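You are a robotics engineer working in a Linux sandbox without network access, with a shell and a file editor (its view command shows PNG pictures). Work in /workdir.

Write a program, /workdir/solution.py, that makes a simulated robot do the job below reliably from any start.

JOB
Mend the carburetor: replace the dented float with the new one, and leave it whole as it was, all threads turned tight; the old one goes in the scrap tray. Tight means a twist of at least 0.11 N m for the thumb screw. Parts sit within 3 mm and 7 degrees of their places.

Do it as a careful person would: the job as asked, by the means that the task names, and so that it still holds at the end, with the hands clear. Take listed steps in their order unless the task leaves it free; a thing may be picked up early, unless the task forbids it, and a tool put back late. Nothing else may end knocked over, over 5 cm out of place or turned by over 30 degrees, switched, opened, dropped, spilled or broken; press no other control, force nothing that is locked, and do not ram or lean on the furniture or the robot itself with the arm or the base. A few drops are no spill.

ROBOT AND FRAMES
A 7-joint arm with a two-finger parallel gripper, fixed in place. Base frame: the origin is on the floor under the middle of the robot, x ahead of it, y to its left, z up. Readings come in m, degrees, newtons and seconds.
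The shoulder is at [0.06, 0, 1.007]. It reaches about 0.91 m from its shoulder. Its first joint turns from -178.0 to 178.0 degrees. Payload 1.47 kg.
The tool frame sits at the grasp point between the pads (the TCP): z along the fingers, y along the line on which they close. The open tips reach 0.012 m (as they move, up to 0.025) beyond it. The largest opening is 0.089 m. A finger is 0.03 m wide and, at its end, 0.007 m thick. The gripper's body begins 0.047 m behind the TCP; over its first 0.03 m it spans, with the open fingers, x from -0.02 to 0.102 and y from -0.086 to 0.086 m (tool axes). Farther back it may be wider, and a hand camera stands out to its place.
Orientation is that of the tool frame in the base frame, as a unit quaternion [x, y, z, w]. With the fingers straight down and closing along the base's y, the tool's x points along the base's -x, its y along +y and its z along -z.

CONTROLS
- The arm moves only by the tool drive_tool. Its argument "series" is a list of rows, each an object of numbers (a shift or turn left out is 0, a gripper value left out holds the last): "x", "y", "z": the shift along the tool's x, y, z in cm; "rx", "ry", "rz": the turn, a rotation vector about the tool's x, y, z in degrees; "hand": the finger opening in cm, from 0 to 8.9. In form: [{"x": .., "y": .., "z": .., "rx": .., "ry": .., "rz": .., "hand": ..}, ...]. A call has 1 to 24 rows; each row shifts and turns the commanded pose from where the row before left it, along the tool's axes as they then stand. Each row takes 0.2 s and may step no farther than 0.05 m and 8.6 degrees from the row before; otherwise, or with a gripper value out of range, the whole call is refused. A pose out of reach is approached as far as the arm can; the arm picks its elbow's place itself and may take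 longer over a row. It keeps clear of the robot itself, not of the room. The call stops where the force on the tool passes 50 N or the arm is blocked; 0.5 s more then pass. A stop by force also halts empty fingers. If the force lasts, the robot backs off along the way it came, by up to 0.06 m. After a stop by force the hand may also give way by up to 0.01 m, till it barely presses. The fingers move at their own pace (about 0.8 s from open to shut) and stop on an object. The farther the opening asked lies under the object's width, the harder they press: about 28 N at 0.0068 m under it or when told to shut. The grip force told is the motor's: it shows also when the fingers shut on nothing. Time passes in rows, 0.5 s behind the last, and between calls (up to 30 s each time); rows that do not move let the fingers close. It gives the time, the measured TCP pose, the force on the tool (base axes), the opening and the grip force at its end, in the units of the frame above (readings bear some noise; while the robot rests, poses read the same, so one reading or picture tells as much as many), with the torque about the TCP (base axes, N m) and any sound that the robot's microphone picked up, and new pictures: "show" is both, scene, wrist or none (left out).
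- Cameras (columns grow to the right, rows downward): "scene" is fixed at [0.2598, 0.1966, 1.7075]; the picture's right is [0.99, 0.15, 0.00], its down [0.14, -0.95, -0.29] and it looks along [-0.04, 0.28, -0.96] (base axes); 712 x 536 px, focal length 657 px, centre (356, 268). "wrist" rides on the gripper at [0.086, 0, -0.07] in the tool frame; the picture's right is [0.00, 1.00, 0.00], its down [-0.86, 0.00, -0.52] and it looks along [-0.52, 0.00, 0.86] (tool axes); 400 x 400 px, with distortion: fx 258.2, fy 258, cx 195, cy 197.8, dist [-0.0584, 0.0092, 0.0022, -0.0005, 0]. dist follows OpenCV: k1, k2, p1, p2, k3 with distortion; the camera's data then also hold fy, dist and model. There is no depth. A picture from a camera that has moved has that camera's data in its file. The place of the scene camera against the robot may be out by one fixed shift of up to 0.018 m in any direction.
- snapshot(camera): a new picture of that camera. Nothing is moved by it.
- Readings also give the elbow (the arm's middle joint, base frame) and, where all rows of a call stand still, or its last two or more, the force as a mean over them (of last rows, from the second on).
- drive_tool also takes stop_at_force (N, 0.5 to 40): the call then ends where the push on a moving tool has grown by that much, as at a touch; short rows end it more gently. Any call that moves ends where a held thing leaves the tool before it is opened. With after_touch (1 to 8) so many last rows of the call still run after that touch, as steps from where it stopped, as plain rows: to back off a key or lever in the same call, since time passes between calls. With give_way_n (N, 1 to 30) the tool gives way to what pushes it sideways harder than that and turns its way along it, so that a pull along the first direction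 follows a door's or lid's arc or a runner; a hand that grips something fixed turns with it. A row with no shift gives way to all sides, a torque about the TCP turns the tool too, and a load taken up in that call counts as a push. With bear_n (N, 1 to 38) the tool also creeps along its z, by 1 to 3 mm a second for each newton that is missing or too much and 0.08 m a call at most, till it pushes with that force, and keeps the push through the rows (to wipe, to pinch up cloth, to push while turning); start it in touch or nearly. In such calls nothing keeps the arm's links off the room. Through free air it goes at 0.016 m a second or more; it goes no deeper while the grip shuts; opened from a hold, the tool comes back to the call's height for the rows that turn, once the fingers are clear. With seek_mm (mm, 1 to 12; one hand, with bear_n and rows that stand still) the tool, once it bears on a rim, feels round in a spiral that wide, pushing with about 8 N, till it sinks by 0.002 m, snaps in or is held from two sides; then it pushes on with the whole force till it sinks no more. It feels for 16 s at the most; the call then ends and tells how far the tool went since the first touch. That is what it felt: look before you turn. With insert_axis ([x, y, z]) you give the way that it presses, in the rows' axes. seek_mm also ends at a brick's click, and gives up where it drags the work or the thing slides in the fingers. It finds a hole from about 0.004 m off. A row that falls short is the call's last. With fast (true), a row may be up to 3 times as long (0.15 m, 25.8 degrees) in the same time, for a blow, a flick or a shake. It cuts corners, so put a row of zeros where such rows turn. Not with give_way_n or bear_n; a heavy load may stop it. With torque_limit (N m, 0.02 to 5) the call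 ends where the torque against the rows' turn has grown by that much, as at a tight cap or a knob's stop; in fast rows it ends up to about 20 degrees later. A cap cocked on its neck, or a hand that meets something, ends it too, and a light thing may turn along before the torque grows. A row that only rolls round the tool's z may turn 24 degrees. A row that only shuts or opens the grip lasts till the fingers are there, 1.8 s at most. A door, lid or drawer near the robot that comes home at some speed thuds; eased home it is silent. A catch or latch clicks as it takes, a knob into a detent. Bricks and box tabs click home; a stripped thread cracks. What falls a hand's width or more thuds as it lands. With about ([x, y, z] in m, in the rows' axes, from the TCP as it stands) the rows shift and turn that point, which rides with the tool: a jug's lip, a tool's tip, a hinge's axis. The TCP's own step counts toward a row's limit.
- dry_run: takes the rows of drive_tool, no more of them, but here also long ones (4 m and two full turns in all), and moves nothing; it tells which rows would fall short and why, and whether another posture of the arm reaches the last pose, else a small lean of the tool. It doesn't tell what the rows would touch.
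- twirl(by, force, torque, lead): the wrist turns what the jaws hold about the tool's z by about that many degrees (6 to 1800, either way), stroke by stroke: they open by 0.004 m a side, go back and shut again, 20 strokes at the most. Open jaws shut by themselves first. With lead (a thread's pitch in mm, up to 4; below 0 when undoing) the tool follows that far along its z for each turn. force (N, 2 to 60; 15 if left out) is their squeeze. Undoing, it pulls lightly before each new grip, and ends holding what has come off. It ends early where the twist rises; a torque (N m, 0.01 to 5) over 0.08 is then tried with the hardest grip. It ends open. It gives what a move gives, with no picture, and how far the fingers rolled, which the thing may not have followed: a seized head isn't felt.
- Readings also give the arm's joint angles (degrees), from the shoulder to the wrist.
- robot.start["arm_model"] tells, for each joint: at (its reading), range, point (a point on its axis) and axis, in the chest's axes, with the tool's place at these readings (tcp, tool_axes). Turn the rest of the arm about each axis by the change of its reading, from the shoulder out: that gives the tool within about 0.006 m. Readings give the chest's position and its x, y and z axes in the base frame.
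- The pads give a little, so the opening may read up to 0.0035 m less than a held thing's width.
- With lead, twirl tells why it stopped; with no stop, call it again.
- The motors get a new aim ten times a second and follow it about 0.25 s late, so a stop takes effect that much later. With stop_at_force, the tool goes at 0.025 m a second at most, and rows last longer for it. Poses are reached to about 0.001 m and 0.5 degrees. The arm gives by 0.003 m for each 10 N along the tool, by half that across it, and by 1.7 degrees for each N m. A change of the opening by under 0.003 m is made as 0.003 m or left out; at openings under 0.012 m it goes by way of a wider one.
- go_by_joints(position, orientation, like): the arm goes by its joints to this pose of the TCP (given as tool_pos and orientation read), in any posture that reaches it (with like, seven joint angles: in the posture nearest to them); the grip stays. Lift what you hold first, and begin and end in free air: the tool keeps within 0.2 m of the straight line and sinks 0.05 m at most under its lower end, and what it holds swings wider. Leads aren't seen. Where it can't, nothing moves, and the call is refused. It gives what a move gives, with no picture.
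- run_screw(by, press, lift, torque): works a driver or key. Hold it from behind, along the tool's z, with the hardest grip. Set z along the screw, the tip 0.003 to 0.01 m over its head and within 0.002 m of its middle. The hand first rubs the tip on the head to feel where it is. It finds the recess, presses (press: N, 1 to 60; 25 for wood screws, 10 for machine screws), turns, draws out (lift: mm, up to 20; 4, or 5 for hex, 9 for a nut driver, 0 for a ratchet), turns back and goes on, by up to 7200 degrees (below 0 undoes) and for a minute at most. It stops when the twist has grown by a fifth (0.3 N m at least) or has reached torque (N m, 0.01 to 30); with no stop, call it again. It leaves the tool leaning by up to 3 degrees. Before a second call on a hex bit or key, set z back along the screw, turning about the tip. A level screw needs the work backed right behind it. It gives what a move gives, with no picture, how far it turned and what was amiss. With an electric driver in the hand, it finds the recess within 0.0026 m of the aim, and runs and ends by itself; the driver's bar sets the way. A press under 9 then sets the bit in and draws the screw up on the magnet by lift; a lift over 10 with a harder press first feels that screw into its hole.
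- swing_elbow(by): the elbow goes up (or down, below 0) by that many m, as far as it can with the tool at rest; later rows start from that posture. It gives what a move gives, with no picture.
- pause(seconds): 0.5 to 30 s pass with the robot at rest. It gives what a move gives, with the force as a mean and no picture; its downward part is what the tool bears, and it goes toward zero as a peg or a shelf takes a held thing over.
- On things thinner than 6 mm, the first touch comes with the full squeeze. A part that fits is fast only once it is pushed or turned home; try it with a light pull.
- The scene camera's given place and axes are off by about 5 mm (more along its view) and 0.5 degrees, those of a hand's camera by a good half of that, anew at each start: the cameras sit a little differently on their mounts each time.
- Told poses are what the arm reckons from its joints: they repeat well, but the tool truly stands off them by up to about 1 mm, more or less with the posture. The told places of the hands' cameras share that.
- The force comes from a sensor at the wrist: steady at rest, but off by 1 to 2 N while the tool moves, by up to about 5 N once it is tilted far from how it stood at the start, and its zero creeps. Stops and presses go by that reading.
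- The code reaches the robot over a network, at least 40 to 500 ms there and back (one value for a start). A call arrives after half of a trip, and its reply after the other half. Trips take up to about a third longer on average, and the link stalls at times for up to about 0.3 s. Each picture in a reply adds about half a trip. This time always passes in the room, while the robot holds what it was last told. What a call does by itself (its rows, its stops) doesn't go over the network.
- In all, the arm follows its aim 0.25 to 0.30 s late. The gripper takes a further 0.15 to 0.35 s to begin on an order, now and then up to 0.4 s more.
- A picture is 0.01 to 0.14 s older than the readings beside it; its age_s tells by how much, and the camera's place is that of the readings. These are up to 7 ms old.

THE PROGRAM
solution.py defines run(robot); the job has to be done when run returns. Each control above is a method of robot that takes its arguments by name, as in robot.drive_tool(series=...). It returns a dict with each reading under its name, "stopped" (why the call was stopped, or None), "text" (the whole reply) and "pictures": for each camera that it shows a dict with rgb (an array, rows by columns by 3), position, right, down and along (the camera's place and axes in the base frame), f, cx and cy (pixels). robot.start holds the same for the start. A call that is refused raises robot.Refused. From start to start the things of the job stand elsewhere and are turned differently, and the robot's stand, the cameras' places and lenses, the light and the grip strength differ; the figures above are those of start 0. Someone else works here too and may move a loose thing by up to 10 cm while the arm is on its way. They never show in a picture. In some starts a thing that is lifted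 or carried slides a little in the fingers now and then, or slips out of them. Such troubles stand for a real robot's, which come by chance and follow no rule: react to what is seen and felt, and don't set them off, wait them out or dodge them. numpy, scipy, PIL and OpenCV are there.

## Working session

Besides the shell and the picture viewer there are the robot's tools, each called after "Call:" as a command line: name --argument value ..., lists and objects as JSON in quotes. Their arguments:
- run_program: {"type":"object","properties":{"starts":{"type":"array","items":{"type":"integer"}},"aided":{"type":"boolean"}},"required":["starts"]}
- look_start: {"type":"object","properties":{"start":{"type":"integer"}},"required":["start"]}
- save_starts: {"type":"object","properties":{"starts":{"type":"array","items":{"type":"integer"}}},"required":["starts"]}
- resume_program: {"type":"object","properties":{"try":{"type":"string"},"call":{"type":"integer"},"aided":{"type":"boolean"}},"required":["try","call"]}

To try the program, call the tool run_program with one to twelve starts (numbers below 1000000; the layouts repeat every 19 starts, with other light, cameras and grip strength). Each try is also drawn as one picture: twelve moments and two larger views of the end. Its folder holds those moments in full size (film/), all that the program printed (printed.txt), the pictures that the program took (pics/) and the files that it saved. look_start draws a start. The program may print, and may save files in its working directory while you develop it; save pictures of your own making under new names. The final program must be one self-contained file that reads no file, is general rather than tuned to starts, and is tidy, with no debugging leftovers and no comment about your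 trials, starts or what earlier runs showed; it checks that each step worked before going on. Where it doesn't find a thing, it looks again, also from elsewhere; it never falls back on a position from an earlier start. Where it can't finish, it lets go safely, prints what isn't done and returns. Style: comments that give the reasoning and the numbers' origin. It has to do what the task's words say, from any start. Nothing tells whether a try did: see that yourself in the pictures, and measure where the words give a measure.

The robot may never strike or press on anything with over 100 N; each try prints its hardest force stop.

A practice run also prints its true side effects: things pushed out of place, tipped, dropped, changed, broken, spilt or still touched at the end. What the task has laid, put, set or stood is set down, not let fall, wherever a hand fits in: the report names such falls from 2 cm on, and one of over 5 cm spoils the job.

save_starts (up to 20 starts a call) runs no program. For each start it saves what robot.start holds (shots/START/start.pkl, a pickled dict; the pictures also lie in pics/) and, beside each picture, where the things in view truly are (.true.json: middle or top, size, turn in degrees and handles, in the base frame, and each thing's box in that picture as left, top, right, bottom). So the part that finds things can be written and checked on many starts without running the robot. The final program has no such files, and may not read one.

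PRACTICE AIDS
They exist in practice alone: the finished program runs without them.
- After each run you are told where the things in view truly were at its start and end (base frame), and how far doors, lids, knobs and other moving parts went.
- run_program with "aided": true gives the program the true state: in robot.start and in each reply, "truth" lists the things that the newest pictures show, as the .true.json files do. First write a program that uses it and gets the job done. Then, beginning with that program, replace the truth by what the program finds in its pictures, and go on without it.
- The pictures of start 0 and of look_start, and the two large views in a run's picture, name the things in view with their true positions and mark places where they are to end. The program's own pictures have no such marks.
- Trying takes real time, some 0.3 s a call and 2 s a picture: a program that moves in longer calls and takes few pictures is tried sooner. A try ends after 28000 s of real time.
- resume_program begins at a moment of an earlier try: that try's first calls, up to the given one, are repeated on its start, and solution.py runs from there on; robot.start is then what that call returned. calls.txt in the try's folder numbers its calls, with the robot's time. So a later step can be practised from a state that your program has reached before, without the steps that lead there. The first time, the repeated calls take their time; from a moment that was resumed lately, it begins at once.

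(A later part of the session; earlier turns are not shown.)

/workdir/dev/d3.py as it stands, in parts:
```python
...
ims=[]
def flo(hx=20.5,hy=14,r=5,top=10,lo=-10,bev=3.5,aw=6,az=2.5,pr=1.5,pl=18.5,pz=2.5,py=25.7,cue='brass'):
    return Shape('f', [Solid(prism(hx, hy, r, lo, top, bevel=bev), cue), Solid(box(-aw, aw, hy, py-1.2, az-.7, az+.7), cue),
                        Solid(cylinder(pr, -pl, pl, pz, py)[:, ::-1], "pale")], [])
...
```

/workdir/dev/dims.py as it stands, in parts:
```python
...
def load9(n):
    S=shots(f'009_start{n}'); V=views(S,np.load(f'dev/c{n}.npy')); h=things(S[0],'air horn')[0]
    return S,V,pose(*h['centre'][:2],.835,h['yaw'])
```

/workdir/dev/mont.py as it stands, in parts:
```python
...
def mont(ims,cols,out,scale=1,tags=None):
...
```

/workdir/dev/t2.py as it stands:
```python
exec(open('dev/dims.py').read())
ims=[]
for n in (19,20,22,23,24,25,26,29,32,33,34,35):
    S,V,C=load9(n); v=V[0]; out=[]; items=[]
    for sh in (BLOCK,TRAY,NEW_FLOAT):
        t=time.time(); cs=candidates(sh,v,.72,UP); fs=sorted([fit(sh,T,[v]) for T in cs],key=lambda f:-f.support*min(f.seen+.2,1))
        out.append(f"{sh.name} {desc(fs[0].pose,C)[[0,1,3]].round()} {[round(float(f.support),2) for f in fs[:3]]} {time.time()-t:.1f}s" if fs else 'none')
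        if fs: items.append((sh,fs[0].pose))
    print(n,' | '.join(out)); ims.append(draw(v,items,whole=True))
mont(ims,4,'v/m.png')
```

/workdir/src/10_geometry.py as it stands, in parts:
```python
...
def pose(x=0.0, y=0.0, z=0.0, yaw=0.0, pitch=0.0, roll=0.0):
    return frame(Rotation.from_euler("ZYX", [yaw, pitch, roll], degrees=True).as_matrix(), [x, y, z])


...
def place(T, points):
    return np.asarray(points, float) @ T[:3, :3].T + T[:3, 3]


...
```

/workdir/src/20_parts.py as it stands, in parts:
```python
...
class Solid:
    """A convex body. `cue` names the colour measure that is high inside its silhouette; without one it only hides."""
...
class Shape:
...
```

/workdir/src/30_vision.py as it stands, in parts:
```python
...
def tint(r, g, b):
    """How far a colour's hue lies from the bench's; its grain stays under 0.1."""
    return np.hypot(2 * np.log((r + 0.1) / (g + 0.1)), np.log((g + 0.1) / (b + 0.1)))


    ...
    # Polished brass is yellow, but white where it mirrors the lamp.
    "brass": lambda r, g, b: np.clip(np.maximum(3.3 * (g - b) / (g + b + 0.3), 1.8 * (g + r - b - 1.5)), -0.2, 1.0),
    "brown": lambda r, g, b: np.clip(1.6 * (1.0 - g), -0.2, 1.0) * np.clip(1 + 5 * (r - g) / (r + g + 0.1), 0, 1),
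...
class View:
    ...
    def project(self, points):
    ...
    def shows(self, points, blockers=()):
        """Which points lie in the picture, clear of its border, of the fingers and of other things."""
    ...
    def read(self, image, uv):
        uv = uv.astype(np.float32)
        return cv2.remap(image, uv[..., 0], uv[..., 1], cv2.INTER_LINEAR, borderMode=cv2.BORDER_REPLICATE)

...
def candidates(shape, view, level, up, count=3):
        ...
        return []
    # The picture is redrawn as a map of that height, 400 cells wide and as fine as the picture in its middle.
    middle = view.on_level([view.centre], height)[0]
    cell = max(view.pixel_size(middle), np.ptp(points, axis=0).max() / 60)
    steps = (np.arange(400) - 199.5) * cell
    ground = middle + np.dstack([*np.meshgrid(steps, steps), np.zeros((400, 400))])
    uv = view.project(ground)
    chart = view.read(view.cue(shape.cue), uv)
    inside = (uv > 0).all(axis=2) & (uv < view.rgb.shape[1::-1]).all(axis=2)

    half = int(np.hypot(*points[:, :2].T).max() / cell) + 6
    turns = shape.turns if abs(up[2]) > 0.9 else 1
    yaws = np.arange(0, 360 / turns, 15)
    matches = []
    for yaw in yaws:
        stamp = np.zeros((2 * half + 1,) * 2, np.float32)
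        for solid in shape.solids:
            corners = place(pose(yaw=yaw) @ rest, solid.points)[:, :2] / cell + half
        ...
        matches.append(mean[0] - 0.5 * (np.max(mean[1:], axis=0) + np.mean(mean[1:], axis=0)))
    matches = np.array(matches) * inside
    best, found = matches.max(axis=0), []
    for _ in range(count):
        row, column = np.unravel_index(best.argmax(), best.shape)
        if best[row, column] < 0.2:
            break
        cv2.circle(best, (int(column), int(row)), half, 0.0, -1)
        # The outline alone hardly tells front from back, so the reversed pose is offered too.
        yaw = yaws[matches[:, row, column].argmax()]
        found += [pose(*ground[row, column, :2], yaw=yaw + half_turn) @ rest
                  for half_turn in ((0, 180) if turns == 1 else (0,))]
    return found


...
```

View /workdir/v/m.png

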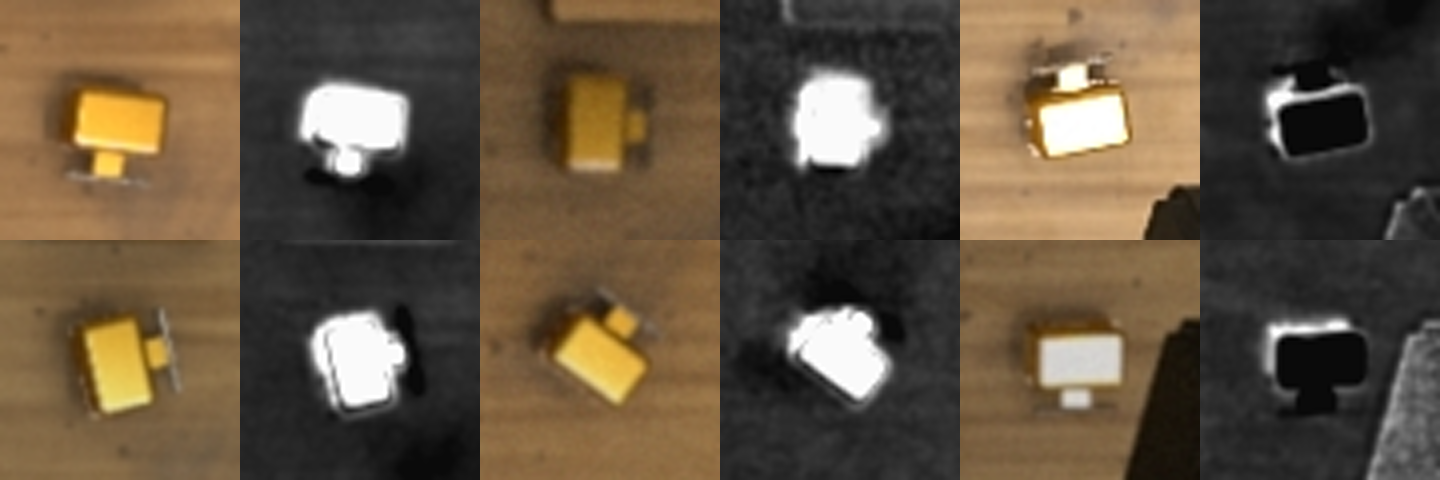

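```bash
cd /workdir && python3 - <<'EOF'
s=open('src/30_vision.py').read()
s=s.replace("np.clip(np.maximum(3.3 * (g - b) / (g + b + 0.3), 1.8 * (g + r - b - 1.5)), -0.2, 1.0)","np.clip(2.6 * np.maximum(g - b, -0.1) / (g + b + 0.3) + 2.0 * np.maximum(g - 1.7, 0), 0, 1)")
s=s.replace("    inside = (uv > 0).all(axis=2) & (uv < view.rgb.shape[1::-1]).all(axis=2)\n","    inside = np.kron(view.shows(ground[4::8, 4::8].reshape(-1, 3)).reshape(50, 50), np.ones((8, 8)))\n")
a=s.index("        # The outline alone hardly tells"); b=s.index("    return found")
s=s[:a]+'''        # The outline alone hardly tells how a small thing is turned, so other turns are offered too.
        yaw = yaws[matches[:, row, column].argmax()]
        found += [pose(*ground[row, column, :2], yaw=yaw + more) @ rest
                  for more in (range(0, 360, 30) if turns == 1 else [0])]
'''+s[b:]
open('src/30_vision.py','w').write(s)
EOF
python3 dev/t2.py; sed -i 's/aw=6,az=2.5,pr=1.5,pl=18.5,pz=2.5,py=25.7/aw=6.3,az=2.7,pr=1.5,pl=18.5,pz=2.7,py=25.7/' dev/d3.py; python3 dev/d3.py | tail -18
```

```text
19 screw block [ 169.   94. -180.] [1.0, 0.32, 0.06] 0.5s | scrap tray [-195.   64.  161.] [0.8, 0.42] 0.7s | new float [180.  11. 173.] [0.78, 0.74, 0.47] 1.2s
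20 screw block [ 167.   94. -180.] [1.0, 0.62, 0.44] 0.5s | scrap tray [-192.   94.  180.] [0.76, 0.4, 0.09] 0.7s | new float [ 145.   31. -108.] [0.56, 0.54, 0.47] 1.2s
22 screw block [170.  94. 180.] [1.0, 0.32, 0.27] 0.5s | scrap tray [-181.   57. -171.] [0.98, 0.16] 0.7s | new float [200.   8. 174.] [0.71, 0.7, 0.69] 1.2s
23 screw block [172.  94. 180.] [1.0, 0.52, 0.29] 0.5s | scrap tray [-245.   -8. -162.] [0.85, 0.24, 0.32] 0.7s | new float [ 189.  -67. -139.] [0.78, 0.75, 0.56] 1.1s
24 screw block [170.  94. 180.] [1.0, 0.39, 0.32] 0.5s | scrap tray [-168.   82.  174.] [0.83] 0.7s | new float [151.  25. -90.] [0.76, 0.76, 0.53] 1.2s
25 screw block [ 171.   93. -180.] [1.0, 0.37, 0.25] 0.5s | scrap tray [-197.  115.  171.] [0.78, 0.2] 0.7s | new float [ 160. -107.    9.] [0.62, 0.62, 0.42] 1.2s
26 screw block [169.  93. 180.] [1.0, 0.36, 0.29] 0.5s | scrap tray [-197.  -31. -160.] [0.86] 0.7s | new float [162.  19. -76.] [0.68, 0.68, 0.49] 1.2s
29 screw block [169.  93. 180.] [1.0, 0.79, 0.41] 0.5s | scrap tray [-221.   42.  175.] [0.79, 0.42, 0.42] 0.7s | new float [168.   1. 134.] [0.88, 0.85, 0.78] 1.2s
32 screw block [172.  94. 180.] [1.0, 0.36, 0.15] 0.5s | scrap tray [-158.   79.  168.] [0.8] 0.7s | new float [201. -65. 104.] [0.41, 0.39, 0.38] 1.2s
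33 screw block [169.  93. 180.] [1.0, 0.46, 0.25] 0.5s | scrap tray [-241.   73.  153.] [0.75, 0.51, 0.51] 0.7s | new float [-159.  -54.   88.] [0.75, 0.75, 0.75] 1.2s
34 screw block [ 170.   93. -180.] [1.0, 0.38, 0.34] 0.6s | scrap tray [-173.   48. -172.] [0.87, 0.39] 0.7s | new float [ 147. -142. -170.] [0.49, 0.46, 0.42] 1.2s
35 screw block [170.  93. 180.] [1.0, 0.39, 0.33] 0.5s | scrap tray [-206.   56. -153.] [0.97] 0.7s | new float [145. -33. 129.] [0.7, 0.6, 0.6] 1.2s
0 0.281 {'hx': 20.7, 'hy': 13.6, 'r': 5, 'top': 10, 'lo': -10.4, 'bev': 3.7, 'aw': 7.5, 'az': 2.3, 'pr': 1.3, 'pl': 18.1, 'pz': 2.7, 'py': 25.5}
1 0.272 {'hx': 20.7, 'hy': 13.6, 'r': 5, 'top': 10.2, 'lo': -10.6, 'bev': 3.7, 'aw': 7.5, 'az': 2.3, 'pr': 1.1, 'pl': 18.1, 'pz': 2.7, 'py': 25.5}
[np.float64(0.8), np.float64(0.72), np.float64(0.91), np.float64(0.88), np.float64(0.8), np.float64(0.88), np.float64(0.88), np.float64(0.88)]
[ 0.93  0.41 -0.15 -0.03  0.18 -0.1 ]
[ 0.12  0.02  0.55  0.57  0.38 -0.29]
[ 0.31 -0.45  0.92  0.29 -0.26  1.49]
[-0.35 -0.34  0.05  0.15 -0.78  2.24]
[ 0.81 -2.19 -0.67  0.48 -1.53 -0.72]
[ 0.1  -0.47  1.31  0.27 -1.53  1.91]
[-0.3  -0.46  0.95 -0.21 -0.75  2.36]
[ 0.81  1.52  0.93 -0.24 -1.14  2.47]
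[ 1.66  1.09 -0.74  0.09 -0.64  0.6 ]
[-0.71 -0.01 -0.01 -0.87  1.25 -1.18]
[-0.24  0.04 -0.21 -0.74  1.32 -1.18]
[-0.79  0.65 -0.85  0.45  1.03  0.41]
[-0.15  0.09 -0.02 -0.55 -0.61 -0.37]
[-0.67  0.71 -0.25 -0.3  -1.07  0.28]
[ 0.06  0.26 -0.43 -0.67 -1.59 -0.24]
```

```bash
cd /workdir && cat > dev/t4.py <<'EOF'
exec(open('dev/dims.py').read())
S,V,C=load9(19)
parts=Shape('x',[Solid(box(-70,70,-35,95,-115,-109),'any'),Solid(box(12,28,-92,-59,-28,-12),'any'),Solid(box(-80,-59,18,52,-100,-70),'any'),Solid(box(-59,59,-59,59,-45,0),'any')])
ims=[]
for v in V[1:9]:
    im=cv2.resize((255*(v.rgb/255.)**.8).astype(np.uint8),None,fx=1.2,fy=1.2,interpolation=cv2.INTER_CUBIC)
    for s,col in zip(parts.solids,[(0,255,255),(255,0,255),(0,255,0),(255,255,0)]):
        uv=(v.project(place(C,s.points))+.5)*1.2-.5
        cv2.polylines(im,[cv2.convexHull(uv.astype(np.int32))],True,col,1)
    ims.append(im)
mont(ims,4,'v/m.png')
st=pickle.load(open('shots/3/start.pkl','rb')); print({k:v for k,v in st.items() if k not in('pictures','text')})
for n in range(19):
    st=pickle.load(open(f'shots/{n}/start.pkl','rb')); print(n,st['tool_pos'],st['chest position'],st['chest axes'][0] ,st['joint angles'])
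EOF
python3 dev/t4.py; grep -rh -A6 "dry_run" runs/*/calls.txt | head -20
```

```text
{'stopped': None, 'clock': 0.0, 'tool_pos': [0.3915, 0.0149, 1.0597], 'orientation': [0.0, 1.0, 0.0, -0.001], 'contact_force': [0.0, -0.1, -0.2], 'ft_torque': [0.02, 0.01, 0.0], 'grip_width': 0.0888, 'grip_force': 0.0, 'joint angles': [82.8, -58.3, -47.9, 124.9, -39.8, 99.6, -135.3], 'elbow': [0.0699, -0.234, 1.1909], 'chest position': [0.0, 0.0, 1.007], 'chest axes': [[1.0, 0.0, 0.0], [0.0, 1.0, 0.0], [0.0, 0.0, 1.0]], 'arm_model': {'at': [82.8, -58.34, -47.95, 124.91, -39.8, 99.64, -135.29], 'range': [[-175.0, 175.0], [-116.0, 118.0], [-175.0, 175.0], [-3.0, 181.0], [-175.0, 175.0], [-95.0, 178.0], [-175.0, 175.0]], 'point': [[0.06, 0.0, 0.0], [0.06, 0.0, 0.0], [0.0288, -0.2474, 0.1538], [0.0697, -0.234, 0.1837], [0.3378, -0.039, 0.2996], [0.3378, -0.039, 0.2996], [0.3917, 0.0145, 0.2026]], 'axis': [[0.0, 0.0, 1.0], [-0.9921, 0.1253, 0.0], [-0.1066, -0.8445, 0.5248], [-0.6158, 0.4705, 0.632], [0.7012, 0.693, 0.1673], [-0.7031, 0.7111, 0.0012], [-0.001, 0.0008, -1.0]], 'slides': [False, False, False, False, False, False, False], 'tcp': [0.3916, 0.0146, 0.0528], 'tool_axes': [[-1.0, 0.0007, 0.001], [0.0007, 1.0, 0.0008], [-0.001, 0.0008, -1.0]]}}
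0 [-0.0367, 0.355, 1.1351] [0.0001, 0.0, 1.0069] [1.0, 0.0, 0.0] [105.0, -19.8, 0.2, 109.2, 0.0, 90.6, -74.7]
1 [0.3875, -0.0588, 1.0526] [0.0, 0.0, 1.0071] [1.0, 0.0004, 0.0] [62.6, -52.3, -47.1, 126.8, -35.5, 93.7, -153.4]
2 [0.1148, 0.4609, 1.1246] [0.0001, 0.0001, 1.0068] [1.0, 0.0, 0.0] [82.4, -1.7, 0.8, 92.9, 0.0, 88.8, -96.7]
3 [0.3915, 0.0149, 1.0597] [0.0, 0.0, 1.007] [1.0, 0.0, 0.0] [82.8, -58.3, -47.9, 124.9, -39.8, 99.6, -135.3]
4 [0.4098, -0.0044, 1.1192] [-0.0001, -0.0001, 1.0069] [1.0, 0.0004, 0.0] [-87.6, -53.8, 47.6, 111.5, 38.4, 106.8, 138.3]
5 [0.358, 0.3965, 1.1301] [-0.0001, -0.0001, 1.0069] [1.0, 0.0004, 0.0] [53.0, 5.2, 0.1, 84.0, -0.1, 90.9, -126.8]
6 [0.4026, 0.0612, 1.0768] [0.0, 0.0, 1.007] [1.0, 0.0, 0.0] [82.5, -46.6, -47.3, 120.9, -32.3, 94.1, -136.6]
7 [0.3757, 0.1101, 1.1228] [-0.0, 0.0001, 1.0069] [1.0, 0.0, 0.0] [68.4, -34.3, -33.1, 115.8, -18.0, 93.7, -141.2]
8 [0.2848, 0.4313, 1.149] [0.0, -0.0, 1.0069] [1.0, 0.0004, 0.0] [62.6, 4.2, -0.2, 81.9, 0.1, 93.9, -117.6]
9 [0.3698, 0.1287, 1.0746] [0.0001, -0.0001, 1.0072] [1.0, 0.0004, 0.0] [66.9, -34.7, -32.2, 124.8, -17.8, 85.7, -139.1]
10 [0.4336, -0.0289, 1.1454] [-0.0, 0.0001, 1.0068] [1.0, 0.0004, 0.0] [-89.0, -43.1, 51.0, 103.3, 33.1, 104.4, 142.3]
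11 [-0.0555, 0.3897, 1.1025] [0.0001, -0.0001, 1.0071] [1.0, 0.0, 0.0] [105.6, -13.6, 0.8, 109.0, 0.2, 84.6, -73.6]
12 [0.3708, 0.337, 1.0894] [0.0001, 0.0001, 1.0071] [1.0, 0.0, 0.0] [46.6, -3.7, 0.7, 101.0, 0.0, 82.9, -132.8]
13 [0.3508, 0.1206, 1.1405] [0.0001, -0.0, 1.0069] [1.0, 0.0, 0.0] [68.9, -36.3, -29.3, 115.0, -17.0, 97.2, -137.8]
14 [0.3526, 0.193, 1.1103] [-0.0001, -0.0001, 1.007] [1.0, 0.0, 0.0] [27.4, -24.1, 4.6, 116.7, 1.9, 87.4, -148.5]
15 [0.3773, 0.1046, 1.0783] [-0.0001, 0.0002, 1.007] [1.0, 0.0004, 0.0] [68.8, -37.3, -35.7, 124.1, -20.6, 87.7, -140.2]
16 [0.3903, -0.0385, 1.1455] [0.0, -0.0, 1.0071] [1.0, 0.0004, 0.0] [69.5, -46.3, -42.8, 109.8, -30.6, 105.4, -152.1]
17 [0.3696, 0.3858, 1.1307] [-0.0001, -0.0002, 1.0069] [1.0, 0.0, 0.0] [51.1, 4.8, 0.1, 84.3, 0.0, 90.8, -128.7]
18 [0.136, 0.433, 1.1195] [0.0001, -0.0001, 1.0071] [1.0, 0.0, 0.0] [79.5, -6.8, 0.5, 99.3, 0.0, 87.3, -99.9]
```

View /workdir/v/m.png

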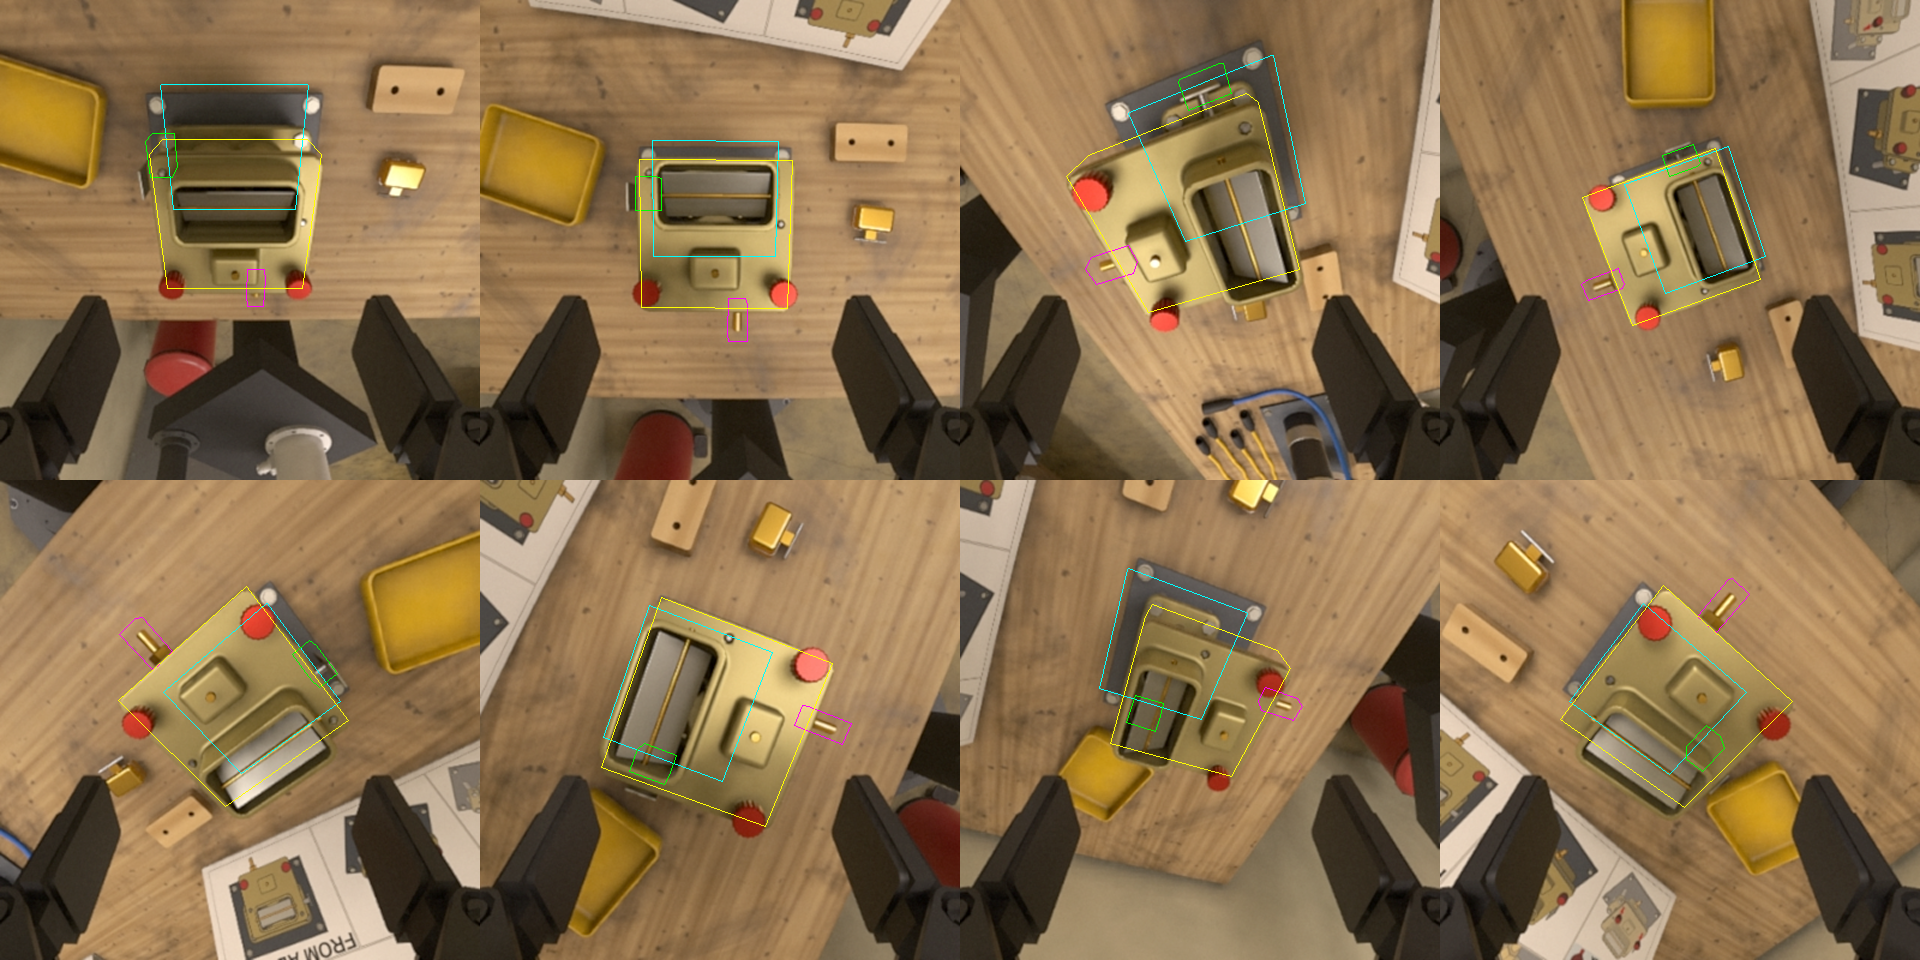

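```bash
cd /workdir && cat runs/*/printed.txt | grep -oh "stop [A-Za-z].*J \[\|stopped[^|]*|\|ERR.*" | sed 's/[0-9.]\+/N/g' | sort | uniq -c | sort -rn | head -20; grep -h -m2 -i "roll" runs/003_start1/printed.txt runs/004_start1/printed.txt | cut -c1-900; head -5 runs/004_start1/calls.txt | cut -c1-200
cat > dev/t5.py <<'EOF'
exec(open('dev/dims.py').read())
ims=[]
for n in (19,20,23,25,26,29,32,34):
    S,V,C=load9(n)
    steps=np.arange(-450,450,3)*MM
    g=place(C,np.dstack([*np.meshgrid(steps,steps[::-1]),np.full((300,300),BENCH_Z)]))
    tt=[];pp=[]
    carb=[Solid(place(C,box(-62,62,-62,62,-115,25)))]
    for v in V[:9]:
        ok=v.shows(g.reshape(-1,3),carb).reshape(300,300); uv=v.project(g)
        ch=v.read(cv2.blur(v.channels,(3,3)),uv); r,gg,b=cv2.split(ch)
        tt.append(np.where(ok,tint(r,gg,b),np.nan)); pp.append(np.where(ok,(b>1.6*r*.85)&(gg>.9),np.nan))
    import warnings; warnings.simplefilter('ignore')
    t=np.nanmedian(tt,0); p=np.nanmean(pp,0)
    im=np.zeros((300,300,3),np.uint8); im[t<.25]=(200,100,0); im[t<.2]=(200,200,0); im[t<.15]=(0,200,0); im[t<.1]=(0,120,0); im[p>.5]=(255,255,255); im[np.isnan(t)]=(0,0,90)
    ims.append(im)
mont(ims,4,'v/m.png',1.5)
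EOF
python3 dev/t5.py
```

```text
     38 stop None J [
     22 stop stopped in row N: the force on the tool changed by as much as was asked; the commanded pose now lies on the row's line, as far along as the tool got J [
      3 stop stopped in row N: the held thing left the tool; the commanded pose is now the measured one J [
      2 ERR stopped in row N: the held thing left the tool; the commanded pose is now the measured one
      1 stop stopped in row N: the force on the tool passed its limit at N N (the readings are from after the stop); the commanded pose is now the measured one J [
fingers rolled: -720.0
fingers rolled: -720.0
clock: 271.0 | tool_pos: [0.4259, -0.1201, 0.883] | orientation: [-0.007, 1.0, -0.003, 0.002] | contact_force: [0.1, -0.5, 0.3] | ft_torque: [0.08, 0.03, -0.01] | grip_width: 0.0199 | grip_force: 27.6 | fingers rolled: -180.0 | strokes: 2 | stopped: it has come off its thread and is still held
clock: 362.1 | tool_pos: [0.426, -0.0197, 0.874] | orientation: [-0.175, 0.985, -0.008, 0.0] | contact_force: [0.0, -0.6, 0.6] | mean force: [0.06, -0.34, 0.46] | ft_torque: [0.08, 0.02, -0.01] | grip_width: 0.0295 | grip_force: 0.1 | fingers rolled: -920.0 | strokes: 6
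1 1.6 s drive_tool
2 3.6 s drive_tool
3 4.4 s drive_tool
4 5.2 s drive_tool
5 9.3 s drive_tool
```

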